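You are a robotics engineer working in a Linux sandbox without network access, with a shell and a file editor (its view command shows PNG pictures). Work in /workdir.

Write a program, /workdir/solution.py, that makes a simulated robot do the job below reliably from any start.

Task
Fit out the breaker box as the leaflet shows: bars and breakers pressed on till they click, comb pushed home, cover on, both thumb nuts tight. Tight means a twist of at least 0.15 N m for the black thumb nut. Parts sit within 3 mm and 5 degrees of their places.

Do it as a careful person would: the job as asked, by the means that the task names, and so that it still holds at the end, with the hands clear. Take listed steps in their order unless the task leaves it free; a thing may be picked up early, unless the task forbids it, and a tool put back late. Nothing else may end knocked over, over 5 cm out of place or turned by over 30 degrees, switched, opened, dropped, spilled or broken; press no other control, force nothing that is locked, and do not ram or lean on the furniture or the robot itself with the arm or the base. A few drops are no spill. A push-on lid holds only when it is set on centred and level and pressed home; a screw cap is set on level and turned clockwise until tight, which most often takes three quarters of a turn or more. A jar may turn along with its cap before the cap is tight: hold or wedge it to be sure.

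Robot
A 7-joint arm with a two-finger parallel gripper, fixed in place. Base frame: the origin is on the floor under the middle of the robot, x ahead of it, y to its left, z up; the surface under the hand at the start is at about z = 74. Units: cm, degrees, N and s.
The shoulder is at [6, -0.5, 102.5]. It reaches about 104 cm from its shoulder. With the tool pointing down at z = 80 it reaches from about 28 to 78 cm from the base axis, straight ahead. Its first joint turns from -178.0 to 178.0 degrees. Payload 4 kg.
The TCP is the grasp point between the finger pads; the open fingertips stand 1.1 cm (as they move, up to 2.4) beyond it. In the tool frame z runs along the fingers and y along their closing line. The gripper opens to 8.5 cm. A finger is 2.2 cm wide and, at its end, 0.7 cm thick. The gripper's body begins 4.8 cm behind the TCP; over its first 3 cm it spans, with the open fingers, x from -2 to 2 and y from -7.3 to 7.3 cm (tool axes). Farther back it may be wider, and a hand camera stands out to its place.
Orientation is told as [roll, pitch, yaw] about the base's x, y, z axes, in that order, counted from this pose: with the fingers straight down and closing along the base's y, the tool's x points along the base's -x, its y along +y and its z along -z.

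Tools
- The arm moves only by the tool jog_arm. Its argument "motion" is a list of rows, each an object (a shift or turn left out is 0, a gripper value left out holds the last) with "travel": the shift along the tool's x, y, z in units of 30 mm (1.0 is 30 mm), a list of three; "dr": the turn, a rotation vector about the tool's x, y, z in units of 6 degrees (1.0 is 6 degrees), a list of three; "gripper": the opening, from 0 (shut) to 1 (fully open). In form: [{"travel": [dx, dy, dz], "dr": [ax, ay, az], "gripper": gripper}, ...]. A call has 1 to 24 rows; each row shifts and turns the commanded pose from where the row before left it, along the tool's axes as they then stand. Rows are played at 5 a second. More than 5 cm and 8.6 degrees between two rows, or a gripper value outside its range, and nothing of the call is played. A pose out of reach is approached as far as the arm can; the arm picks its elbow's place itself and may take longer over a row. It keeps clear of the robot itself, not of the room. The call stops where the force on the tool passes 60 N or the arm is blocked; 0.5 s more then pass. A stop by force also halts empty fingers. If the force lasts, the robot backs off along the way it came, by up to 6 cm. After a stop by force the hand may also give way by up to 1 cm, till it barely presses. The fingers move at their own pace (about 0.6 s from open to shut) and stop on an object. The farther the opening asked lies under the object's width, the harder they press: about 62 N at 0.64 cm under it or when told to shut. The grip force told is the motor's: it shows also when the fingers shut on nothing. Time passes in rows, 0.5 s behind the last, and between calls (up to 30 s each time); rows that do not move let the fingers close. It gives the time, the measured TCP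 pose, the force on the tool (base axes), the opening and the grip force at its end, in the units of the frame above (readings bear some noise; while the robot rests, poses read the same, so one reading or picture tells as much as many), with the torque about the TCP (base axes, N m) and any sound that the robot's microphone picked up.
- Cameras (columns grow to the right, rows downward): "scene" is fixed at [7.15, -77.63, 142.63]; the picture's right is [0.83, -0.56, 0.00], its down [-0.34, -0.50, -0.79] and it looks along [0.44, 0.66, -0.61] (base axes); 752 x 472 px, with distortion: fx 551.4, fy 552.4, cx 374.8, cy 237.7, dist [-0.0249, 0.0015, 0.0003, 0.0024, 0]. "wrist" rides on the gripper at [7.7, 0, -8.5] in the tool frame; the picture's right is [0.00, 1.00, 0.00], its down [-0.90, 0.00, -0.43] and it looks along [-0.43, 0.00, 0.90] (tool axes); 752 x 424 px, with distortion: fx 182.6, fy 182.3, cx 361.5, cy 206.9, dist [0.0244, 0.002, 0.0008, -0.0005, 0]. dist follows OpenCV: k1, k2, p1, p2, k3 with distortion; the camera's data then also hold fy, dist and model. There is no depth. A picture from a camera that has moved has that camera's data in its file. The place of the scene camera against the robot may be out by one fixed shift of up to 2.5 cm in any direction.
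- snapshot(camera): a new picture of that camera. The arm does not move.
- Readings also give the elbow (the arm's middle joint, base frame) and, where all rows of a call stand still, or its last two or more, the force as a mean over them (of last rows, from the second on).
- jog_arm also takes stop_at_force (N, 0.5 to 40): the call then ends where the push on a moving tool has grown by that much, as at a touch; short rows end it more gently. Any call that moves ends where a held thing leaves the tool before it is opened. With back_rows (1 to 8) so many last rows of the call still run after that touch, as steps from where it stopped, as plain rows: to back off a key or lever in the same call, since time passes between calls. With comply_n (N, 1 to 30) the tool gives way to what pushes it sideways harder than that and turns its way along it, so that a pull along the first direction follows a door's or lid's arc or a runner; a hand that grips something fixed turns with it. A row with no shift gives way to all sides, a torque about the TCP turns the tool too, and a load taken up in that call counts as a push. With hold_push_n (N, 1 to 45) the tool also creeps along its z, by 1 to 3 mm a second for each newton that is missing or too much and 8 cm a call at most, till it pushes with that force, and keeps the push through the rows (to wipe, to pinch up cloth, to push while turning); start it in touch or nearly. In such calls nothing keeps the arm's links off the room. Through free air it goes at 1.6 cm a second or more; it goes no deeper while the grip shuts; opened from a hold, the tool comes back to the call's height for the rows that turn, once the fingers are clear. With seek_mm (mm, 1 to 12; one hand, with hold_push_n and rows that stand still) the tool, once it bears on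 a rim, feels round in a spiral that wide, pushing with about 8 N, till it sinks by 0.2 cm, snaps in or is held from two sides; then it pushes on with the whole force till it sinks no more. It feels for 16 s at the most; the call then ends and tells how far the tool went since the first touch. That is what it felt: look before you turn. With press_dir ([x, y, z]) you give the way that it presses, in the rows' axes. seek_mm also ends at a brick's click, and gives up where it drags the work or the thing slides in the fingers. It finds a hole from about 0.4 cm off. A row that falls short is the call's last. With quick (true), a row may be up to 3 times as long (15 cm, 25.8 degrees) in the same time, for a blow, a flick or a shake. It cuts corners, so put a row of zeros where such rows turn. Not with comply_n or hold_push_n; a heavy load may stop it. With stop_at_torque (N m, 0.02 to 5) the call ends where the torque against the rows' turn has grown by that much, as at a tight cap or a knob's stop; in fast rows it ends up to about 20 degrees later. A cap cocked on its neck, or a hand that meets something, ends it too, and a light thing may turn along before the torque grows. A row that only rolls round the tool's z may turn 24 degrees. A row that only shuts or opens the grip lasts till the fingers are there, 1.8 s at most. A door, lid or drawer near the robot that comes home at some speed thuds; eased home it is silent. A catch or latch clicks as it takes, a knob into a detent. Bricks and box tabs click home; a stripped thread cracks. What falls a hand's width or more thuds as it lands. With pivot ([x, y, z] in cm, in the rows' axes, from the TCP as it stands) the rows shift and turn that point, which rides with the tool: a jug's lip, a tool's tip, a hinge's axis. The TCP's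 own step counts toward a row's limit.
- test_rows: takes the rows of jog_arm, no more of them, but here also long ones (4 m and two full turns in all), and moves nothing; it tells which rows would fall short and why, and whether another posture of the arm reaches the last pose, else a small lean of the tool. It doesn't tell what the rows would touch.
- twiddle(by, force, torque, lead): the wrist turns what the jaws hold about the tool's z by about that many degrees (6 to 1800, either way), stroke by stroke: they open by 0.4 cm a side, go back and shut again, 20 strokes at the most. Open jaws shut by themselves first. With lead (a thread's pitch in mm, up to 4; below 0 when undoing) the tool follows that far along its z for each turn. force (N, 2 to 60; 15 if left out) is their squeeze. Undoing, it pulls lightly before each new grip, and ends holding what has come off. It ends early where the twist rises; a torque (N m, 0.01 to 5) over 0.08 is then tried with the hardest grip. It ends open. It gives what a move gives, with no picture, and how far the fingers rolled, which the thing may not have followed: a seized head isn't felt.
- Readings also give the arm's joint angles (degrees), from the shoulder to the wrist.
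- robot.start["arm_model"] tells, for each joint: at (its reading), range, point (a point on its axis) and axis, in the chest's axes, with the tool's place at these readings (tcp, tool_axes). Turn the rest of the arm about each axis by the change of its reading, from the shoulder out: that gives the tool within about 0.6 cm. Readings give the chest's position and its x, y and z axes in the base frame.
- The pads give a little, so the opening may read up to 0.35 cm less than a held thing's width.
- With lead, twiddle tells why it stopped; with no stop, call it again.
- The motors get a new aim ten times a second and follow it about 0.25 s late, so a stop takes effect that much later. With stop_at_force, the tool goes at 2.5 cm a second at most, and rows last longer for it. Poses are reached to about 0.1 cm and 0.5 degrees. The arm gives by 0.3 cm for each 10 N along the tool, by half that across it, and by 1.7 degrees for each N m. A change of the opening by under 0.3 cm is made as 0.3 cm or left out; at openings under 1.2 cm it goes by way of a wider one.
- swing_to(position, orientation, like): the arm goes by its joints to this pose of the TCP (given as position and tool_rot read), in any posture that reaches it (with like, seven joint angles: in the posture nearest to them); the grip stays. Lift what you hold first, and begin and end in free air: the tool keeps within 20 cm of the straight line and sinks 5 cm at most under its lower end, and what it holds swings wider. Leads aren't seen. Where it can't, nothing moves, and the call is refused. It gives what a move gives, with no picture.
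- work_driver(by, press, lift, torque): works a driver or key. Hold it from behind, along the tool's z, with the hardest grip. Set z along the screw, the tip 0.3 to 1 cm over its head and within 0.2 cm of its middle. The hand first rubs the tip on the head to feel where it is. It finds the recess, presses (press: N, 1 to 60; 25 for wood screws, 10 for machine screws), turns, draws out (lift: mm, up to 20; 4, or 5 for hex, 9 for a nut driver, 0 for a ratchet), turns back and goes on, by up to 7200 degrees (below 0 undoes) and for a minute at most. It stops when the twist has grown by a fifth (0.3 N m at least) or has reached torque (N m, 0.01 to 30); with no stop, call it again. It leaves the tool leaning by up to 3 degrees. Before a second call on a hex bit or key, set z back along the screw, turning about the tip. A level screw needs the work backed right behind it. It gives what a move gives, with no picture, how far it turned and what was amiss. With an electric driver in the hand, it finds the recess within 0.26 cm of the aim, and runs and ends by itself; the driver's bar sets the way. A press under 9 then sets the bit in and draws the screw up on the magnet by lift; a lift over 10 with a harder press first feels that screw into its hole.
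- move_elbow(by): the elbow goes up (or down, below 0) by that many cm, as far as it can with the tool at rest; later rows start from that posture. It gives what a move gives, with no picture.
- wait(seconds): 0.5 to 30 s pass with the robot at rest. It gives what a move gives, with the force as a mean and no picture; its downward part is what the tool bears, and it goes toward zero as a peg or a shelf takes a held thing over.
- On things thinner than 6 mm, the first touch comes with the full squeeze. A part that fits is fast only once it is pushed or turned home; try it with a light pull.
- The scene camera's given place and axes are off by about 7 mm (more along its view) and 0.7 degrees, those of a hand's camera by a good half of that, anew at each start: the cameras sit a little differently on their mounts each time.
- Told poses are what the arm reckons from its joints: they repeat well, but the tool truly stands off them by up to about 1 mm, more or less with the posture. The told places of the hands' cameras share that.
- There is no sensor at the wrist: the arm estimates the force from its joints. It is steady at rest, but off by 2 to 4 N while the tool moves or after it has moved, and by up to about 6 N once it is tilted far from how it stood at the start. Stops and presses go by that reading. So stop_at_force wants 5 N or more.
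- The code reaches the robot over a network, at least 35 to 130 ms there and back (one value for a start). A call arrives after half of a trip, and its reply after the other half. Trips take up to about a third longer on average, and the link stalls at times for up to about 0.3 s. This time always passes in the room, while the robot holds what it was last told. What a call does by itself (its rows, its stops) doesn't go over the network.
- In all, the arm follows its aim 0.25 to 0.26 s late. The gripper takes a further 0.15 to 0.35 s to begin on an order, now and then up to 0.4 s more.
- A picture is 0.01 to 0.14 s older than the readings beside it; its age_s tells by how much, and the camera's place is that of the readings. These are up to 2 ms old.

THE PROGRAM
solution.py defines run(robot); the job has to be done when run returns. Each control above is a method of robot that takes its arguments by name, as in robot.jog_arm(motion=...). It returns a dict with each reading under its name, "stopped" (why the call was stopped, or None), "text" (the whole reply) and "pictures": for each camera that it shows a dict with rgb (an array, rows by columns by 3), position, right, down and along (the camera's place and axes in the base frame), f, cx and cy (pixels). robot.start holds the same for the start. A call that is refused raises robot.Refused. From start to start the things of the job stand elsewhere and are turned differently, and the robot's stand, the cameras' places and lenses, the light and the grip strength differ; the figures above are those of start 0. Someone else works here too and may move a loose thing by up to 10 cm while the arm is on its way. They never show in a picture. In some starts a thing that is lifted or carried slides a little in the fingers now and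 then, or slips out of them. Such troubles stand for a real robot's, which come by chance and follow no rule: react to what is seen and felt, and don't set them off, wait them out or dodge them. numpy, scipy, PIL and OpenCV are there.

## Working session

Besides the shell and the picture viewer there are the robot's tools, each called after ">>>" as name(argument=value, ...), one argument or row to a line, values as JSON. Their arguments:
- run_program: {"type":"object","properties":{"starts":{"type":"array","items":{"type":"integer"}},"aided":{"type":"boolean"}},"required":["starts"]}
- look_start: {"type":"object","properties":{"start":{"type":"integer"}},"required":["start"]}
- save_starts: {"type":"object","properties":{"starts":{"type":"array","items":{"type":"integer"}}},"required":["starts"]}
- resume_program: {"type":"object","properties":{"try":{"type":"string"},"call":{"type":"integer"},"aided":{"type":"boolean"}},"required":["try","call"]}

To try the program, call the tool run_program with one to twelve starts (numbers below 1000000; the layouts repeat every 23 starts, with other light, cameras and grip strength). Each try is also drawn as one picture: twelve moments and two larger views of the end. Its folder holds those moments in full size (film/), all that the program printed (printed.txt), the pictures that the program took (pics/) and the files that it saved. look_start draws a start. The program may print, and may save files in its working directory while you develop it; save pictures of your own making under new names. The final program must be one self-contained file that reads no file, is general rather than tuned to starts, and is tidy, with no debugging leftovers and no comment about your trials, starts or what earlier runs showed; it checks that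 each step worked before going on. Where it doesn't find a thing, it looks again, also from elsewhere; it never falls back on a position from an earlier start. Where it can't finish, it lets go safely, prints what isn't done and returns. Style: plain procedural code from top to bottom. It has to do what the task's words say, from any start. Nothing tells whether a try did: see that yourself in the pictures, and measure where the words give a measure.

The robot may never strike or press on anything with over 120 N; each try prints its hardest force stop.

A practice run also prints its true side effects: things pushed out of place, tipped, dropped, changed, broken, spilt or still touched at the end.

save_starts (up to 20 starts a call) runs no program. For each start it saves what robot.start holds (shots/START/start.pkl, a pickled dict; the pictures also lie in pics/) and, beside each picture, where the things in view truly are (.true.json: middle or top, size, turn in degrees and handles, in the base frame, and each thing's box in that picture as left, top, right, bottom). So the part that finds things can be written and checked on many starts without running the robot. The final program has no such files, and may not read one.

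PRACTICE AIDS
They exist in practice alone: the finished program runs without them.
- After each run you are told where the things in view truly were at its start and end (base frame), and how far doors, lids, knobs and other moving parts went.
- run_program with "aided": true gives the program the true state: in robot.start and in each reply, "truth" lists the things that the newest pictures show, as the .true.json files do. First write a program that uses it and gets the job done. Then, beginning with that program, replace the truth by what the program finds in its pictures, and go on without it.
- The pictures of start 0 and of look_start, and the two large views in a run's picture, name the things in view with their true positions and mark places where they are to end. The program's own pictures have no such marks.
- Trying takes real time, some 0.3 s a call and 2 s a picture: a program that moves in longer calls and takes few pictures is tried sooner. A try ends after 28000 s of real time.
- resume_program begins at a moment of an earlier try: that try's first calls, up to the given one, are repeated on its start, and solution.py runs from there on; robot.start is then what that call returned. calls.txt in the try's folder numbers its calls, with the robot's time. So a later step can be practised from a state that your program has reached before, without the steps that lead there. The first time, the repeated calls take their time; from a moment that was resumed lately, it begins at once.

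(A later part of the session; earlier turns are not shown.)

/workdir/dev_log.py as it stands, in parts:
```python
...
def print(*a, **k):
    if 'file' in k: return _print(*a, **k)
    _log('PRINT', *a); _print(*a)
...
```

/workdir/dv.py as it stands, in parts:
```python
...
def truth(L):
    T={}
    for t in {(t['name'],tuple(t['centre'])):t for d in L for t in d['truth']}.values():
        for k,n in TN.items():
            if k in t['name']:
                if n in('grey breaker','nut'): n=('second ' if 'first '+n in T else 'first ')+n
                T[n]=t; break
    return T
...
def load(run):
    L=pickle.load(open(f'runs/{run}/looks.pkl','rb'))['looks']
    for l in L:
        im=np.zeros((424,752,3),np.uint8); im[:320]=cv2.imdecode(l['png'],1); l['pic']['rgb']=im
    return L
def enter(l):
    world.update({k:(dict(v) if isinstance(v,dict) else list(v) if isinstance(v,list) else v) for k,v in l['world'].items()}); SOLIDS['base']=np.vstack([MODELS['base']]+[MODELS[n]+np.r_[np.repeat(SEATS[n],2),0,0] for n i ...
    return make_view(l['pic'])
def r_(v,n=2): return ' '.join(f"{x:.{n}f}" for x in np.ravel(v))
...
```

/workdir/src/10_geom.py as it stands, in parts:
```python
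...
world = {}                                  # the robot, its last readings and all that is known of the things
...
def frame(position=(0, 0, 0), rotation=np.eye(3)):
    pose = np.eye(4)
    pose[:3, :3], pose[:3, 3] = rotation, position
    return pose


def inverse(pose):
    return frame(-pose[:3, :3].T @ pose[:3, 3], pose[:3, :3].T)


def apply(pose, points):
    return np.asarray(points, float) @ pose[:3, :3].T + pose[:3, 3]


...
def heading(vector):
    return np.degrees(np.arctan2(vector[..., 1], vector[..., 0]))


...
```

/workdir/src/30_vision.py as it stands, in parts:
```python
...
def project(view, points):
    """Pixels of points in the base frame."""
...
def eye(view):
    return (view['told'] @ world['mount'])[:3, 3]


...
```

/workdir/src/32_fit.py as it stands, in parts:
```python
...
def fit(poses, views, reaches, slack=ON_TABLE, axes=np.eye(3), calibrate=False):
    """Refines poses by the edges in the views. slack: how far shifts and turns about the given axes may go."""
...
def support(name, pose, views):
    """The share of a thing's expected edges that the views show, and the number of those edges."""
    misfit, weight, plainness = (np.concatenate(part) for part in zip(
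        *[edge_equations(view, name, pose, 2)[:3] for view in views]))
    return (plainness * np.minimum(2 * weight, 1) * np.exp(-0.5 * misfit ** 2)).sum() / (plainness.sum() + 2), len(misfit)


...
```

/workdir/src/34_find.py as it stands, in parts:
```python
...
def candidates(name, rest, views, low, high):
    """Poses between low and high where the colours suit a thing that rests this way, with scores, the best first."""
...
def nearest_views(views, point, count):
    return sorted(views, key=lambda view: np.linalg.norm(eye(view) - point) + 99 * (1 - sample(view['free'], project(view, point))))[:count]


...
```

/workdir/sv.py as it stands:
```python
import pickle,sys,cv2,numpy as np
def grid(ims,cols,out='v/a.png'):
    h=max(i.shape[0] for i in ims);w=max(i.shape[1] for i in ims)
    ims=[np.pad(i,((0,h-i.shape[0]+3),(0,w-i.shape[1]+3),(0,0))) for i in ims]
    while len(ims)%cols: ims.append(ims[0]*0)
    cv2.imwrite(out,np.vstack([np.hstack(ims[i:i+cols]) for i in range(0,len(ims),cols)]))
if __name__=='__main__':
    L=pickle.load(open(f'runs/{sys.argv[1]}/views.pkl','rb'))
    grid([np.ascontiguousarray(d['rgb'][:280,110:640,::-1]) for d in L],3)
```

```bash
cd /workdir; for s in 0 3 5 6 7 14 16 19 20 21; do echo "== $s"; grep -h "press " runs/024_start$s/log.txt | awk '{printf "%s %s(%s %s %s|%s %s %s) ",substr($4,1,1),$6,$12,$13,$14,$15,$16,$17} END{print ""}'; grep -h "heard" runs/024_start$s/log.txt | awk '{printf "%s ",$NF} END{print ""}'; done; sed -n '/===== blue/,/===== green/p' runs/024_start14/log.txt | cut -c1-170
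```

```text
== 0
T 0.11(-4.57 6.19 1.20|/-0.1 0.1 -0.1) T 0.11(3.43 6.19 1.21|/0.1 0.0 0.1) T 0.14(-5.52 -0.02 0.74|/-0.2 0.2 0.1) T 0.14(-1.78 -0.01 0.73|/-0.0 -0.0 -0.0) T 0.12(0.93 0.00 0.75|/-0.0 -0.0 0.1) T 0.13(2.83 -0.02 0.75|/-0.2 0.0 -0.1) T 0.15(4.69 0.02 0.74|/-0.0 0.0 -0.1) T 0.01(6.32 0.03 0.83|/0.1 -0.1 -0.1) 
10.8] 23.8] 35.0] 44.0] 33.6] 35.5] 35.2] -0.4] 12.4] 
== 3
T 0.10(-4.57 6.23 1.21|/0.4 0.1 0.1) T 0.13(3.41 6.19 1.17|/0.0 0.1 0.1) T 0.15(-5.51 -0.01 0.74|/-0.1 0.1 -0.1) T 0.12(-1.79 0.00 0.76|/-0.0 -0.0 -0.0) T 0.13(0.95 -0.00 0.75|/-0.1 -0.0 -0.1) T 0.15(2.79 0.02 0.72|/0.0 0.5 0.1) F 0.22(4.39 0.09 0.65|/0.2 0.4 0.1) T 0.14(4.69 0.05 0.65|/0.1 0.2 0.1) F 0.03(6.29 0.10 0.70|/0.1 -0.1 0.2) T 0.13(6.50 0.02 0.70|/-0.0 0.3 0.1) 
22.6] 32.7] 22.6] 50.6] 22.6] 32.5] 34.2] 2.0] 32.4] 
== 5
T 0.11(-4.52 6.25 1.21|/0.2 0.0 0.1) T 0.12(3.44 6.23 1.21|/0.0 0.0 0.1) T 0.14(-5.52 0.01 0.74|/-0.1 0.1 -0.0) T 0.17(-1.79 -0.01 0.75|/-0.1 -0.0 0.1) T 0.12(0.91 0.01 0.78|/0.1 -0.1 -0.0) T 0.12(2.77 0.01 0.74|/-0.1 0.0 -0.2) T 0.13(4.62 0.01 0.79|/0.1 0.2 0.0) T 0.11(6.42 0.03 0.81|/-0.1 0.0 0.0) 
23.2] 25.0] 33.0] 32.2] 23.2] 31.9] 23.8] 33.0] 
== 6
T 0.09(-4.61 6.22 1.20|/0.3 0.2 0.1) T 0.10(3.56 6.25 1.43|/0.1 -0.0 0.2) T 0.13(-5.48 -0.03 0.78|/-0.2 -0.1 -0.1) T 0.13(-1.74 -0.01 0.78|/-0.0 -0.3 0.1) T 0.12(0.97 -0.02 0.75|/-0.1 0.1 0.1) T 0.16(2.77 -0.03 0.74|/-0.1 0.4 -0.0) T 0.11(4.68 -0.01 0.77|/-0.0 -0.1 0.1) T 0.00(6.31 0.02 0.87|/0.2 0.1 0.0) 
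12.4] 21.7] 24.6] 46.2] 24.8] 24.0] 25.0] -0.5] -1.9] 
== 7
T 0.13(-4.56 6.16 1.18|/-0.4 -0.0 0.4) T 0.10(3.45 6.22 1.22|/-0.1 0.1 -0.1) T 0.14(-5.46 -0.04 0.74|/0.1 0.1 -0.0) T 0.14(-1.78 -0.02 0.76|/0.0 0.0 0.2) T 0.11(1.01 -0.02 0.75|/0.1 -0.0 -0.2) T 0.12(2.85 -0.05 0.73|/-0.0 -0.0 0.0) T 0.14(4.79 -0.05 0.61|/0.0 -0.4 0.1) T 0.25(6.55 -0.05 0.74|/-0.0 -0.1 0.1) 
26.5] 28.1] 22.5] 22.6] 9.9] 35.3] 23.6] 22.0] 
== 14
T 0.08(-4.62 6.24 1.22|/0.4 0.1 0.2) T 0.14(3.40 6.24 1.19|/0.0 0.0 0.1) T 0.14(-5.50 0.02 0.71|/0.1 -0.1 0.1) T 0.15(-1.75 -0.05 0.72|/-0.2 0.1 -0.0) T 0.16(1.02 -0.01 0.72|/0.0 0.0 -0.2) T 0.09(2.88 0.00 0.76|/0.1 -0.0 -0.1) F 0.20(4.40 0.04 0.68|/0.1 0.2 0.0) T 0.28(4.65 -0.01 0.67|/-0.1 0.1 0.0) T 0.03(6.61 -0.02 0.70|/0.1 -0.0 0.1) 
30.6] 29.9] 40.3] 31.5] 32.9] 22.1] 30.6] -1.0] 21.8] 
== 16
T 0.14(-4.53 6.23 1.20|/0.2 0.1 -0.2) T 0.12(3.42 6.26 1.22|/0.1 0.0 0.3) T 0.11(-5.50 -0.03 0.77|/-0.2 0.1 0.0) T 0.15(-1.86 -0.03 0.75|/-0.0 0.1 0.0) T 0.09(1.00 -0.02 0.77|/-0.0 0.0 0.1) T 0.13(2.80 -0.01 0.77|/0.0 0.1 0.0) T 0.13(4.70 -0.01 0.74|/-0.0 -0.1 -0.1) T 0.01(6.23 0.04 0.85|/-0.2 0.3 0.1) 
21.8] 22.0] 33.3] 40.9] 21.4] 19.4] 21.5] 0.4] 10.1] 
== 19
T 0.10(-4.40 6.22 1.22|/-0.3 0.1 180.0) T 0.14(3.42 6.19 1.17|/-0.3 0.1 0.0) T 0.14(-5.50 -0.02 0.76|/0.0 0.1 0.0) T 0.09(-1.70 0.01 0.78|/0.0 -0.0 0.0) T 0.13(0.99 -0.01 0.75|/-0.1 -0.1 -0.1) T 0.13(2.84 -0.01 0.75|/0.0 -0.1 -0.2) T 0.13(4.73 -0.01 0.73|/-0.1 -0.0 0.0) F 0.17(6.28 -0.11 0.69|/-0.1 0.1 0.0) T 0.01(6.35 0.21 1.04|/0.2 0.2 0.0) 
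15.4] 27.8] 25.9] 26.2] 28.0] 26.1] 24.5] -1.6] -7.9] -1.0] 
== 20
T 0.11(-4.63 6.19 1.20|/0.2 0.2 0.2) T 0.10(3.41 6.19 1.22|/0.3 -0.1 0.1) T 0.13(-5.48 0.01 0.72|/0.0 -0.3 0.0) T 0.12(-1.82 -0.01 0.79|/-0.1 0.0 0.1) T 0.12(0.99 -0.01 0.72|/-0.2 -0.2 0.1) T 0.12(2.84 -0.03 0.81|/-0.1 -0.4 0.0) T 0.15(4.65 -0.01 0.72|/0.1 0.4 -0.1) T 0.11(6.51 -0.01 0.76|/-0.1 -0.0 0.0) 
21.6] 21.6] 40.5] 31.2] 32.6] 22.2] 32.0] 20.7] 
== 21
T 0.09(-4.58 6.21 1.19|/0.1 0.2 -0.0) T 0.10(3.43 6.24 1.22|/0.2 0.1 -0.0) T 0.11(-5.53 -0.02 0.75|/-0.1 0.2 0.0) T 0.13(-1.70 -0.02 0.74|/-0.0 -0.1 -0.0) T 0.11(0.99 0.01 0.77|/0.1 0.0 -0.0) T 0.23(2.66 0.02 0.88|/-0.2 0.1 0.1) T 0.12(4.68 0.01 0.77|/0.0 0.1 0.1) T -0.06(6.39 0.04 0.97|/-0.2 0.2 -0.1) 
20.9] 30.8] 31.2] 32.3] 31.8] 1.5] 9.5] 33.0] 0.2] 1.4] 
  45    65 ===== blue bar
  47    65 GRIP blue bar w2.2 at 57 5 77 t0 r31 > 57 -0 77 t0 r-89
  51    89 look#14 True blue bar q0.84/70 d[-0.01 0.00 0.02 /0.0 0.3 0.0] err[-0.04 0.07 0.00 -1]
  53    97 lower -0.06 F -1 2 -0 xy 0.01 0.09
  54    98 shut 2.2
  58   105 look#15 True blue bar* q0.92/82 d[-0.23 0.00 -0.01 /-0.0 -0.1 0.0] err[-0.08 0.15 -0.04 0]
  59   108 lower 7.85 F -0 0 0 xy 0.09 0.20
  59   108 PRINT Trying again: the place for the blue bar was not free
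  64   111 look#16 True blue bar* q0.91/82 d[-0.00 0.00 -0.02 /-0.0 -0.1 0.0] err[-0.06 0.18 -0.05 -0]
  65   117 lower 0.13 F -1 1 2 xy 0.05 -0.01
  69   120 GRIP blue bar w5.6 at 55 -1 76 t40 r16 > 57 38 76 t50 r86
  73   127 look#17 True blue bar q0.79/63 d[0.08 0.00 -0.00 /-0.0 0.0 -0.0] err[-0.12 0.12 0.00 0]
  75   134 lower 0.03 F 1 -1 3 xy 0.00 0.05
  76   136 shut 5.61
  81   145 look#18 True blue bar* q0.76/78 d[-0.00 -0.06 0.07 /0.0 0.0 0.0] err[0.01 -0.07 0.15 -0]
  82   152 lower 0.21 F 3 3 5 xy 0.07 0.04
  86   155 GRIP blue bar w1.4 at 58 37 77 t0 r-3 > seat t0 r-90
  90   161 look#19 True blue bar q0.72/98 d[0.05 0.22 0.00 /0.0 0.0 -0.2] err[-0.11 0.11 0.06 -0]
  92   167 lower 0.00 F 1 1 1 xy 0.04 0.02
  93   168 shut 1.4
  98   178 look#20 True blue bar* q0.82/77 d[-0.13 -0.01 0.00 /0.0 0.0 0.1] err[-0.02 0.16 0.02 0] | base q0.78/457 d[0.03 -0.02 0.00 /-0.0 -0.0 -0.1] err[-0.07 0.03 -0.0
 100   182 lower 0.07 F -0 2 0 xy -0.02 0.04
 102   184 look#21 True blue bar* q0.79/68 d[-0.04 -0.01 0.00 /-0.0 0.0 -0.0] err[0.01 0.18 0.07 -0] | base q0.71/614 d[-0.04 0.02 0.00 /-0.0 0.0 0.1] err[-0.04 0.07 0.00
 106   189 lower 0.51 F 1 2 1 xy 0.03 0.05
 107   192 rub z -0.01 F 0 1 4
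 110   196 heard snap F [-10.4, 2.1, 30.6]
 111   197 press True sank 0.08 F -4 2 16 at -4.62 6.24 1.22 /0.4 0.1 0.2
 113   200 ===== green bar
```

```bash
cd /workdir; export OMP_NUM_THREADS=1 OPENBLAS_NUM_THREADS=1; for s in 0 19 21; do sed -n '/===== black/,/===== comb/p' runs/024_start$s/log.txt | cut -c1-120 | tail -n +6; done; sed -n '/===== second grey/,/===== comb/p' runs/024_start3/log.txt | cut -c1-120 | tail -n +6; python - <<'E'
from dv import *
for s in (0,3,5,6,7,14,16,19,20,21):
    L=pickle.load(open(f'runs/024_start{s}/looks.pkl','rb'))['looks']; l=[l for l in L if l['world']['held']=='comb' and l['asked']==('base',)] or L[-1:]; l=l[0]
    T=[t for t in l['truth']]; b=[t for t in T if 'base' in t['name']]
    if not b: continue
    B=l['world']['poses']['base']; b=b[0]; B=frame(np.r_[b['centre'][:2],74],B[:3,:3])
    o=sorted([tuple(apply(inverse(B),t['centre'])) for t in T if any(k in t['name'] for k in('breaker','switch','leak')) and 'box' not in t['name']])
    print(s,' | '.join(r_(x) for x in o))
E
```

```text
 322   536 look#44 True black breaker* q0.85/93 d[0.01 -0.11 -0.00 /-0.0 -0.1 -0.0] err[-0.13 -0.04 0.04 -0] | base q0.7
 324   543 lower -0.03 F -1 0 -0 xy -0.04 0.05
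 326   544 look#45 True black breaker* q0.64/48 d[0.00 -0.00 -0.00 /-0.0 -0.0 0.0] err[-0.13 -0.06 0.02 -0] | base q0.75
 329   554 lower -0.03 F -0 0 0 xy -0.07 -0.00
 331   557 heard pop F [-1.2, 0.0, -0.4]
 331   557 lower 0.44 F -1 0 -0 xy 0.00 0.01
 332   559 heard snap F [-5.1, 1.7, 12.4]
 333   559 press True sank 0.01 F -3 1 6 at 6.32 0.03 0.83 /0.1 -0.1 -0.1
 335   562 ===== comb
 281   541 look#40 True black breaker* q0.90/94 d[0.13 -0.04 -0.00 /-0.1 -0.0 -0.0] err[0.02 0.09 0.03 -0] | base q0.70/
 283   547 lower -0.01 F -1 -2 0 xy 0.06 -0.06
 285   548 look#41 True black breaker* q0.73/49 d[0.03 -0.04 -0.00 /-0.0 -0.0 0.0] err[0.05 0.11 0.00 0] | base q0.73/82
 288   560 lower 0.00 F 0 -1 -1 xy 0.00 -0.01
 289   562 heard pop F [0.4, -1.1, -1.6]
 290   563 lower 0.46 F 1 -2 -0 xy 0.08 0.05
 296   570 press False sank 0.17 F -2 -4 10 at 6.28 -0.11 0.69 /-0.1 0.1 0.0
 297   571 heard snap F [0.8, -0.3, -7.9]
 298   573 heard pop F [1.1, -1.7, -1.0]
 299   574 lower -0.03 F 0 -2 -1 xy -0.16 -0.01
 301   577 lower 0.65 F -1 -2 0 xy -0.11 -0.03
 302   578 press True sank 0.01 F -3 -2 1 at 6.35 0.21 1.04 /0.2 0.2 0.0
 304   580 ===== comb
 319   514 look#44 True black breaker* q0.92/89 d[0.10 0.03 -0.00 /-0.1 -0.1 0.0] err[0.09 0.11 0.02 -0] | base q0.76/60
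 321   520 lower 0.01 F 0 -2 -0 xy 0.01 0.03
 323   521 look#45 True black breaker* q0.76/50 d[0.01 0.02 -0.00 /-0.0 -0.0 -0.0] err[-0.01 0.01 0.05 -0] | base q0.77/
 326   532 lower -0.03 F -0 -1 1 xy 0.02 0.04
 327   533 heard pop F [-0.4, -1.2, 0.2]
 328   534 heard snap F [0.0, -1.9, 1.4]
 328   534 lower 0.51 F 0 -2 1 xy 0.05 -0.14
 329   535 press True sank -0.06 F -0 -3 1 at 6.39 0.04 0.97 /-0.2 0.2 -0.1
 331   537 ===== comb
 347   606 look#49 True second grey breaker* q0.39/100 d[0.01 0.02 -0.00 /0.0 -0.1 -0.0] err[0.08 0.07 -0.02 -0] | base 
 349   618 lower -0.02 F 0 0 1 xy 0.04 -0.05
 351   619 look#50 True second grey breaker* q0.55/61 d[0.00 0.01 0.00 /-0.0 0.0 -0.0] err[0.02 0.03 -0.03 -0] | base q0
 354   631 lower 0.00 F 0 0 1 xy -0.05 -0.02
 356   633 lower 0.46 F 0 -2 2 xy 0.07 0.08
 363   642 press False sank 0.22 F -5 -0 18 at 4.39 0.09 0.65 /0.2 0.4 0.1
 366   645 lower -0.03 F 0 -0 1 xy -0.02 -0.02
 368   648 lower 0.38 F -1 -1 2 xy -0.03 -0.03
 371   652 heard snap F [-14.1, 0.8, 34.2]
 372   653 press True sank 0.14 F -4 -1 12 at 4.69 0.05 0.65 /0.1 0.2 0.1
 374   656 ===== black breaker
 376   656 GRIP black breaker w4.5 at 55 12 81 t0 r68 > seat t0 r104
 380   660 look#51 True black breaker q0.81/130 d[0.06 -0.03 -0.00 /-0.0 -0.0 -0.2] err[-0.00 0.04 0.05 -0]
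 382   664 lower -0.06 F 0 -1 3 xy -0.01 -0.04
 383   666 shut 4.49
 387   671 look#52 True black breaker* q0.92/92 d[0.05 0.01 -0.00 /-0.0 -0.1 0.0] err[0.01 0.08 0.00 -0] | base q0.75/64
 389   678 lower -0.01 F 0 -0 1 xy -0.02 0.03
 391   679 look#53 True black breaker* q0.79/53 d[0.01 -0.01 -0.00 /-0.0 -0.0 0.0] err[0.03 0.08 0.02 -0] | base q0.76/8
 394   690 lower 0.04 F 0 1 1 xy -0.03 -0.01
 396   693 heard pop F [0.6, 0.0, 2.0]
 396   693 lower 0.33 F 1 0 2 xy -0.00 0.10
 403   701 press False sank 0.03 F -7 1 21 at 6.29 0.10 0.70 /0.1 -0.1 0.2
 406   705 lower -0.04 F 0 -0 1 xy -0.03 -0.04
 408   708 lower 0.42 F -1 -0 1 xy -0.03 -0.07
 411   712 heard snap F [-13.0, 1.6, 32.4]
 412   713 press True sank 0.13 F -6 -0 14 at 6.50 0.02 0.70 /-0.0 0.3 0.1
 414   716 ===== comb
0 -5.61 0.02 4.30 | -1.90 -0.03 4.30 | 0.90 0.06 4.30 | 2.71 -0.01 4.30 | 4.41 0.00 4.30 | 6.21 0.03 4.40
3 -5.50 -0.00 4.30 | -1.80 -0.03 4.30 | 0.80 0.02 4.30 | 2.60 0.05 4.30 | 4.40 -0.02 4.30 | 6.50 0.02 4.30
5 -5.60 -0.02 4.30 | -1.90 -0.01 4.30 | 0.90 0.00 4.30 | 2.70 0.01 4.30 | 4.60 0.01 4.30 | 6.50 0.02 4.30
6 -5.51 -0.02 4.30 | -1.80 -0.01 4.30 | 0.90 -0.05 4.30 | 2.70 -0.04 4.30 | 4.50 -0.03 4.30 | 6.21 0.08 4.40
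7 -5.57 0.02 4.30 | -1.82 0.01 4.30 | 0.81 0.03 4.30 | 2.75 -0.07 4.30 | 4.55 0.02 4.30 | 6.48 0.03 4.30
14 -5.50 -0.01 4.30 | -1.80 -0.00 4.30 | 0.80 0.00 4.30 | 2.60 0.01 4.30 | 4.40 0.01 4.30 | 6.50 0.01 4.30
16 -5.50 0.01 4.30 | -1.80 0.00 4.30 | 0.90 -0.00 4.30 | 2.70 -0.00 4.30 | 4.50 -0.00 4.30 | 6.20 -0.01 4.40
19 -5.52 -0.08 4.30 | -1.80 0.04 4.30 | 0.81 0.04 4.30 | 2.62 0.10 4.30 | 4.33 0.17 4.30 | 6.23 0.13 4.40
20 -5.60 -0.02 4.30 | -1.90 -0.01 4.30 | 0.90 0.00 4.30 | 2.60 0.01 4.30 | 4.60 0.02 4.30 | 6.40 0.02 4.30
21 -5.60 -0.01 4.30 | -1.90 -0.00 4.30 | 0.80 0.00 4.30 | 2.70 0.00 4.40 | 4.50 0.01 4.30 | 6.50 0.01 4.40
```

```bash
cd /workdir; export OMP_NUM_THREADS=1 OPENBLAS_NUM_THREADS=1; python - <<'E'
from dv import *
for s in (0,3,5,7,14,19,21):
    L=pickle.load(open(f'runs/024_start{s}/looks.pkl','rb'))['looks']; last=None; print('==',s)
    for l in L:
        if l['asked']!=('base',) or l['world']['held']==last or 'bar' in l['world']['held']: continue
        last=l['world']['held']
        T=[t for t in l['truth']]; b=[t for t in T if 'base' in t['name']]
        B=l['world']['poses']['base']; b=b[0]; B=frame(np.r_[b['centre'][:2],74],B[:3,:3])
        o=sorted([tuple(apply(inverse(B),t['centre'])) for t in T if any(k in t['name'] for k in('breaker','switch','leak')) and 'box' not in t['name']])
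        print(last[:6],b['centre'][:2],' '.join('%.2f%s'%(x[0],'^' if x[2]>4.35 else '') for x in o if 4.2<x[2]<4.6 and abs(x[1])<.5))
E
sed -n '328,333p' runs/024_start0/joints.txt | cut -c1-200
```

```text
== 0
main s [57.6, -17.8] 
earth  [57.6, -17.8] -5.61
white  [57.6, -17.8] -5.61 -1.90
first  [57.6, -17.8] -5.61 -1.90 0.90
second [57.6, -17.8] -5.61 -1.90 0.90 2.71
black  [57.6, -17.8] -5.61 -1.90 0.90 2.71 4.61
comb [57.6, -17.8] -5.61 -1.90 0.90 2.71 4.41 6.21^
== 3
main s [62.6, -10.0] 
earth  [62.6, -10.0] -5.50
white  [62.6, -10.0] -5.50 -1.80
first  [62.6, -10.0] -5.50 -1.80 1.00
second [62.6, -10.0] -5.50 -1.80 0.80 2.80
black  [62.6, -10.0] -5.50 -1.80 0.80 2.60 4.70
comb [62.6, -10.0] -5.50 -1.80 0.80 2.60 4.40 6.50
== 5
main s [63.5, 6.0] 
earth  [63.5, 6.0] -5.50
white  [63.5, 6.0] -5.50 -1.80
first  [63.5, 6.0] -5.50 -1.80 0.90
second [63.5, 6.0] -5.50 -1.80 0.90 2.80
black  [63.5, 6.0] -5.60 -1.90 0.90 2.70 4.60
== 7
main s [60.5, 0.9] 
earth  [60.5, 0.9] -5.57
white  [60.5, 0.9] -5.57 -1.82
first  [60.5, 0.9] -5.57 -1.82 0.92
second [60.5, 0.9] -5.57 -1.82 0.81 2.73
black  [60.5, 0.9] -5.57 -1.82 0.81 2.73 4.65
comb [60.5, 0.9] -5.57 -1.82 0.81 2.75 4.55 6.48
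== 14
main s [68.5, -4.0] 
earth  [68.5, -4.0] -5.50
white  [68.5, -4.0] -5.50 -1.80
first  [68.5, -4.0] -5.50 -1.80 0.90
second [68.5, -4.0] -5.50 -1.80 0.90 2.80
black  [68.5, -4.0] -5.50 -1.80 0.80 2.60 4.60
comb [68.5, -4.0] -5.50 -1.80 0.80 2.60 4.40 6.50
== 19
main s [54.4, -9.5] 
earth  [54.4, -9.5] -5.51
white  [54.4, -9.5] -5.51 -1.80
first  [54.4, -9.5] -5.51 -1.80 0.91
second [54.4, -9.5] -5.51 -1.90 0.81 2.81
black  [54.4, -9.5] -5.51 -1.91 0.81 2.81 4.62
comb [54.2, -9.5] -5.52 -1.80 0.81 2.62 4.33 6.23^
== 21
main s [68.5, 6.0] 
earth  [68.5, 6.0] -5.50
white  [68.5, 6.0] -5.50 -1.80
first  [68.5, 6.0] -5.50 -1.80 0.90
second [68.5, 6.0] -5.60 -1.90 0.80 2.80^
black  [68.5, 6.0] -5.60 -1.90 0.80 2.70^ 4.60
comb [68.5, 6.0] -5.60 -1.90 0.80 2.70^ 4.50 6.50^
418 wait 0 820.2 [45.1, -16.96, 86.1] [-0.2, -2.9, -90.5] [-35.2, 30.3, -19.3, 106.4, 17.5, 45.4, 95.5] [-0.1, 0.3, 0.0] 1.29
420 jog_arm 6 830.1 [45.07, -16.82, 77.41] [0.1, -2.3, -90.1] [-32.3, 39.7, -15.0, 110.8, 22.7, 31.6, 91.1] [0.6, 0.7, 0.6] 1.29
421 jog_arm 1 831.2 [45.07, -16.84, 77.42] [-0.2, -2.8, -90.0] [-31.6, 39.7, -14.6, 110.7, 23.0, 31.9, 90.6] [0.3, 0.6, -0.2] 2.45
422 jog_arm 5 832.8 [45.07, -16.81, 85.71] [-0.1, -2.8, -90.1] [-35.5, 30.7, -19.8, 106.8, 18.1, 44.7, 95.3] [-0.5, -0.2, -0.5] 2.48
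425 jog_arm 1 833.8 [45.08, -16.8, 85.71] [-0.2, -2.8, -90.0] [-35.5, 30.7, -19.8, 106.8, 18.1, 44.8, 95.3] [-0.4, -0.1, -0.2] 2.45
426 jog_arm 24 839.2 [45.0, -17.0, 85.71] [0.1, 0.3, 103.6] [-6.9, 30.3, 23.7, 107.2, -16.0, 45.7, -37.4] [-0.5, -0.4, -0.4] 2.48
```

```bash
cd /workdir; export OMP_NUM_THREADS=1 OPENBLAS_NUM_THREADS=1; cat > jt.py <<'E'
"""jt.py run first last: tool path in the base's frame"""
from dv import *
import re,ast
run,a,b=sys.argv[1],int(sys.argv[2]),int(sys.argv[3])
L=pickle.load(open(f'runs/{run}/looks.pkl','rb'))['looks']; l=([l for l in L if l['call']<=b] or L)[-1]; B=l['world']['poses']['base']
for s in open(f'runs/{run}/joints.txt'):
    w=s.split()
    if a<=int(w[0])<=b:
        p,r,j,f=[np.array(ast.literal_eval(x)) for x in re.findall(r'\[.*?\]',s)]; R=B[:3,:3].T@Rotation.from_euler('xyz',r,degrees=True).as_matrix()
        print(*w[:4],'|',r_(apply(inverse(B),p)),'| tilt',r_(-R[:2,2]*57.3,1),'yaw %.1f'%heading(R[:,0]),'| F',r_(f@B[:3,:3],0),w[-1])
E
python jt.py 024_start3 349 374;  python jt.py 024_start0 324 335
```

```text
349 jog_arm 6 618.4 | 5.29 0.17 9.29 | tilt 0.1 -0.0 yaw -0.0 | F -0 0 1 4.49
350 wait 0 619.4 | 5.28 0.18 9.33 | tilt 0.1 -0.0 yaw -0.0 | F 0 0 1 4.49
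352 jog_arm 1 628.6 | 5.14 0.16 9.29 | tilt 0.1 0.1 yaw -0.0 | F 1 0 -0 4.49
353 jog_arm 1 629.4 | 5.15 0.16 9.29 | tilt 0.1 0.1 yaw -0.0 | F 1 0 0 4.49
354 jog_arm 3 630.6 | 5.23 0.08 8.47 | tilt 0.1 -0.0 yaw -0.0 | F -0 0 1 4.49
355 jog_arm 3 631.8 | 4.93 -0.03 8.42 | tilt -0.2 -0.1 yaw -0.0 | F 3 0 0 4.49
356 jog_arm 4 633.4 | 4.73 0.05 7.68 | tilt -0.3 -0.1 yaw 0.1 | F 2 0 1 4.49
357 jog_arm 3 634.6 | 4.75 0.06 7.66 | tilt -0.4 -0.2 yaw 0.1 | F 1 -3 13 4.49
358 jog_arm 4 636.0 | 4.75 0.06 7.65 | tilt -0.4 -0.2 yaw 0.1 | F 0 -5 23 4.49
359 jog_arm 3 637.2 | 4.73 0.04 7.51 | tilt -0.4 -0.0 yaw 0.1 | F 1 -10 31 4.49
360 jog_arm 3 638.3 | 4.73 0.04 7.49 | tilt -0.3 0.3 yaw 0.1 | F -1 -12 42 4.49
361 jog_arm 2 639.3 | 4.74 0.04 7.48 | tilt -0.3 0.2 yaw 0.1 | F -2 -16 50 4.49
362 jog_arm 1 640.1 | 4.74 0.04 7.47 | tilt -0.3 0.2 yaw 0.1 | F -2 -17 55 4.49
363 jog_arm 5 641.6 | 4.74 0.04 7.46 | tilt -0.4 0.2 yaw 0.1 | F 0 -5 18 4.49
364 jog_arm 2 642.6 | 4.73 0.04 7.47 | tilt -0.3 0.2 yaw -0.0 | F 2 1 3 4.49
365 jog_arm 5 644.2 | 5.32 0.19 9.23 | tilt -0.0 -0.3 yaw -0.0 | F 1 0 -2 4.49
366 jog_arm 3 645.4 | 5.33 0.23 8.44 | tilt 0.1 -0.3 yaw -0.0 | F 0 0 1 4.49
367 jog_arm 3 646.5 | 4.83 0.01 8.31 | tilt -0.1 0.1 yaw 0.1 | F 1 0 0 4.49
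368 jog_arm 4 648.0 | 4.94 0.06 7.60 | tilt -0.0 0.1 yaw -0.0 | F 1 -1 1 4.49
369 jog_arm 3 649.2 | 4.96 0.09 7.58 | tilt -0.1 -0.0 yaw 0.1 | F 0 -5 13 4.49
370 jog_arm 4 650.6 | 4.97 0.12 7.57 | tilt -0.1 -0.3 yaw 0.1 | F -0 -9 24 4.49
371 jog_arm 3 651.7 | 5.02 0.03 7.46 | tilt -0.2 -0.0 yaw 0.1 | F -1 -14 34 4.49
372 jog_arm 3 652.9 | 5.02 0.02 7.46 | tilt -0.2 0.1 yaw 0.1 | F 1 -4 13 4.49
373 jog_arm 1 654.8 | 5.02 0.02 7.47 | tilt -0.2 0.1 yaw 0.1 | F 1 0 1 5.16
374 jog_arm 3 656.0 | 4.92 0.05 11.29 | tilt -0.2 0.1 yaw 0.1 | F 1 1 -1 5.16
324 jog_arm 6 542.9 | 7.00 0.21 9.30 | tilt -0.3 -0.2 yaw -0.1 | F -0 -1 -0 4.48
325 wait 0 543.9 | 7.01 0.22 9.29 | tilt -0.2 -0.2 yaw -0.1 | F -0 -1 -0 4.48
327 jog_arm 1 552.6 | 7.01 0.23 9.29 | tilt -0.2 -0.2 yaw -0.1 | F 0 -1 -0 4.48
328 jog_arm 1 553.4 | 7.16 0.24 9.38 | tilt -0.3 -0.2 yaw -0.1 | F -0 -1 -0 4.48
329 jog_arm 3 554.5 | 7.09 0.19 8.45 | tilt -0.0 0.2 yaw -0.1 | F -0 -0 0 4.48
330 jog_arm 3 555.7 | 6.82 0.10 8.40 | tilt 0.1 0.3 yaw -0.1 | F 3 -1 -1 4.48
331 jog_arm 4 557.2 | 6.68 0.12 7.67 | tilt -0.0 0.2 yaw -0.1 | F 0 -1 -0 4.48
332 jog_arm 4 558.6 | 6.69 0.14 7.65 | tilt -0.0 0.1 yaw 0.0 | F -1 -5 12 4.48
333 jog_arm 1 559.4 | 6.69 0.13 7.66 | tilt -0.0 0.2 yaw -0.1 | F -1 -3 6 4.48
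334 jog_arm 1 560.9 | 6.68 0.12 7.67 | tilt -0.0 0.2 yaw -0.1 | F -1 -1 -1 5.21
335 jog_arm 3 562.1 | 6.64 0.07 11.32 | tilt -0.0 0.2 yaw -0.1 | F 0 -0 -1 5.21
```

```bash
cd /workdir; python jt.py 024_start19 286 304; python jt.py 024_start21 324 331;  python jt.py 024_start21 262 276; grep -n "heard" runs/024_start21/log.txt
```

```text
286 jog_arm 1 557.6 | 6.96 0.21 9.25 | tilt -0.3 0.1 yaw -0.2 | F -1 1 -1 4.49
287 jog_arm 1 558.4 | 6.95 0.22 9.23 | tilt 0.1 -0.2 yaw 0.3 | F -1 0 -0 4.49
288 jog_arm 3 559.6 | 6.92 0.21 8.37 | tilt 0.1 -0.3 yaw 0.3 | F -1 -0 -1 4.49
289 jog_arm 3 561.5 | 6.60 -0.02 8.27 | tilt 0.1 0.2 yaw 0.0 | F -1 -0 -2 4.49
290 jog_arm 4 562.9 | 6.57 -0.02 7.58 | tilt 0.1 0.2 yaw -0.1 | F -2 -1 -0 4.49
291 jog_arm 4 564.3 | 6.57 -0.02 7.56 | tilt -0.0 0.2 yaw 0.0 | F -2 2 14 4.49
292 jog_arm 3 565.4 | 6.55 -0.03 7.42 | tilt -0.0 0.1 yaw 0.0 | F -2 3 21 4.49
293 jog_arm 4 566.8 | 6.54 -0.03 7.42 | tilt -0.0 -0.0 yaw 0.0 | F -1 12 40 4.49
294 jog_arm 2 567.7 | 6.53 -0.03 7.41 | tilt -0.0 -0.0 yaw -0.1 | F -1 11 41 4.49
295 jog_arm 2 568.7 | 6.53 -0.02 7.41 | tilt -0.1 -0.1 yaw 0.0 | F -0 13 54 4.49
296 jog_arm 5 570.2 | 6.52 -0.03 7.41 | tilt -0.1 -0.0 yaw 0.0 | F -3 2 10 4.49
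297 jog_arm 2 571.2 | 6.67 0.08 7.44 | tilt -0.0 -0.0 yaw -0.1 | F -0 -1 -8 4.49
298 jog_arm 4 573.3 | 6.95 0.42 9.17 | tilt 0.1 0.2 yaw -0.1 | F -2 -1 -1 4.49
299 jog_arm 3 574.4 | 7.03 0.50 8.34 | tilt 0.1 0.2 yaw -0.1 | F -2 0 -1 4.49
300 jog_arm 3 575.7 | 6.66 0.26 8.26 | tilt -0.2 -0.0 yaw 0.0 | F -1 1 -1 4.49
301 jog_arm 4 577.1 | 6.61 0.30 7.77 | tilt -0.2 -0.0 yaw -0.1 | F -1 2 0 4.49
302 jog_arm 1 577.8 | 6.60 0.26 7.76 | tilt -0.2 0.3 yaw 0.0 | F -2 3 1 4.49
303 jog_arm 1 579.3 | 6.60 0.18 7.77 | tilt -0.1 -0.0 yaw 0.0 | F -1 1 0 5.21
304 jog_arm 2 580.2 | 6.58 0.25 11.31 | tilt -0.1 -0.0 yaw 0.0 | F -1 1 -1 5.21
324 jog_arm 1 529.8 | 7.05 0.08 9.27 | tilt 0.1 0.3 yaw -0.2 | F 1 0 0 4.48
325 jog_arm 1 530.6 | 7.04 0.11 9.35 | tilt 0.1 0.4 yaw -0.2 | F 2 1 -0 4.48
326 jog_arm 3 531.8 | 7.01 0.12 8.42 | tilt 0.1 0.3 yaw -0.2 | F 1 -0 1 4.48
327 jog_arm 3 533.0 | 6.63 -0.08 8.36 | tilt -0.0 -0.2 yaw 0.3 | F 1 -0 0 4.48
328 jog_arm 4 534.3 | 6.79 -0.00 7.71 | tilt -0.4 -0.1 yaw -0.2 | F 2 0 1 4.48
329 jog_arm 1 535.1 | 6.76 0.02 7.77 | tilt -0.3 -0.1 yaw -0.2 | F 3 -0 1 4.48
330 jog_arm 1 536.1 | 6.65 0.05 7.79 | tilt -0.1 0.4 yaw -0.2 | F 1 -1 2 5.18
331 jog_arm 2 537.1 | 6.69 -0.07 11.36 | tilt -0.2 0.2 yaw -0.2 | F 1 0 -1 5.18
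262 jog_arm 5 418.2 | -16.31 -7.65 16.12 | tilt -0.1 -0.3 yaw 5.6 | F 1 -0 -0 4.48
263 jog_arm 6 420.0 | 3.48 0.20 15.91 | tilt -0.1 -0.1 yaw 0.3 | F 2 1 -0 4.48
264 wait 0 421.1 | 3.48 0.22 16.05 | tilt -0.0 -0.0 yaw 0.3 | F 2 1 0 4.48
266 jog_arm 1 428.0 | 3.47 0.12 16.14 | tilt -0.0 -0.0 yaw 0.3 | F 1 1 -0 4.48
267 jog_arm 6 431.6 | 3.45 0.10 9.22 | tilt -0.0 -0.1 yaw 0.3 | F 0 -1 2 4.48
268 wait 0 432.7 | 3.44 0.14 9.28 | tilt -0.0 -0.0 yaw 0.3 | F 0 -1 2 4.48
270 jog_arm 1 439.9 | 3.43 0.12 9.35 | tilt -0.0 -0.0 yaw 0.3 | F 1 -0 3 4.48
271 jog_arm 1 440.7 | 3.43 0.13 9.34 | tilt -0.0 -0.0 yaw -0.2 | F 1 -1 2 4.48
272 jog_arm 3 441.9 | 3.42 0.14 8.41 | tilt -0.0 -0.1 yaw -0.2 | F 1 -1 2 4.48
273 jog_arm 3 443.2 | 3.10 -0.01 8.35 | tilt -0.0 -0.0 yaw 0.0 | F 4 -0 1 4.48
274 jog_arm 4 444.7 | 3.00 0.02 7.91 | tilt -0.1 -0.1 yaw 0.1 | F 3 -0 1 4.48
275 jog_arm 3 445.9 | 3.00 0.02 7.68 | tilt -0.1 -0.2 yaw 0.1 | F 3 -3 9 4.48
276 jog_arm 1 446.7 | 3.00 0.01 7.68 | tilt -0.1 -0.2 yaw 0.1 | F 3 -3 7 4.48
33:  88   155 heard snap F [-8.1, -1.4, 20.9]
57: 149   260 heard snap F [-12.9, 0.0, 30.8]
69: 177   303 heard snap F [-12.6, -1.4, 31.2]
87: 221   365 heard snap F [-13.7, -3.5, 32.3]
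99: 249   402 heard snap F [-12.7, -2.6, 31.8]
110: 274   445 heard pop F [-0.3, -3.0, 1.5]
112: 275   446 heard snap F [-3.4, -3.0, 9.5]
124: 303   495 heard snap F [-14.0, -2.9, 33.0]
135: 327   533 heard pop F [-0.4, -1.2, 0.2]
136: 328   534 heard snap F [0.0, -1.9, 1.4]
```

```bash
cd /workdir; export OMP_NUM_THREADS=1 OPENBLAS_NUM_THREADS=1
python - <<'E'
from dv import *
L=load('024_start1'); V=[]
w=L[7]['world']
for l in L[7:14]: V.append(enter(l))
T=truth(L[7:14]); print({n:(t['centre'],t['yaw']) for n,t in T.items() if 'breaker' in n})
world['poses']=dict(L[14]['world']['poses']); 
for n in ('black breaker','first grey breaker'): del world['poses'][n]
for n in ('black breaker','first grey breaker'):
  for score,p in candidates(n,np.eye(3),V,np.array([world['front'],-64]),np.array([world['foot'],64]))[:5]:
    near=nearest_views(V,p[:3,3],3); p=fit({n:p},near,(5,3,2))[n]; print(n,r_(score),r_(p[:2,3],1),round(heading(p[:3,0])),support(n,p,near))
ims=[]
for v in V[3:6]:
    x,y=project(v,np.array([60,15,77.])).astype(int); ims.append(cv2.resize(np.ascontiguousarray(v['rgb'][max(0,y-90):y+90,max(0,x-110):x+110,::-1]),None,fx=3,fy=3,interpolation=cv2.INTER_CUBIC))
grid(ims,3)
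E
```

```text
{'white breaker': ([60.7, 17.4, 77.5], -93.0), 'first grey breaker': ([60.2, 7.7, 77.5], -80.0), 'second grey breaker': ([63.0, 23.8, 77.5], -118.0), 'black breaker': ([62.2, 12.7, 77.5], -89.0)}
black breaker 0.46 63.2 23.8 62 (np.float64(0.7497979052393865), 234)
black breaker 0.41 62.6 13.9 67 (np.float64(0.42187693939634346), 198)
black breaker 0.40 65.4 15.9 3 (np.float64(0.3669396724999302), 142)
black breaker 0.39 61.5 22.3 -159 (np.float64(0.3347270053317585), 162)
black breaker 0.39 59.4 9.3 -176 (np.float64(0.31055703493599085), 211)
first grey breaker 0.78 63.2 23.8 -118 (np.float64(0.7732694870789836), 221)
first grey breaker 0.73 60.4 7.7 -80 (np.float64(0.7352086634987604), 209)
first grey breaker 0.61 58.5 8.0 62 (np.float64(0.2029226091026504), 211)
first grey breaker 0.61 58.5 7.0 119 (np.float64(0.23121359854943002), 214)
first grey breaker 0.58 58.9 7.4 94 (np.float64(0.2639752950644287), 216)
```

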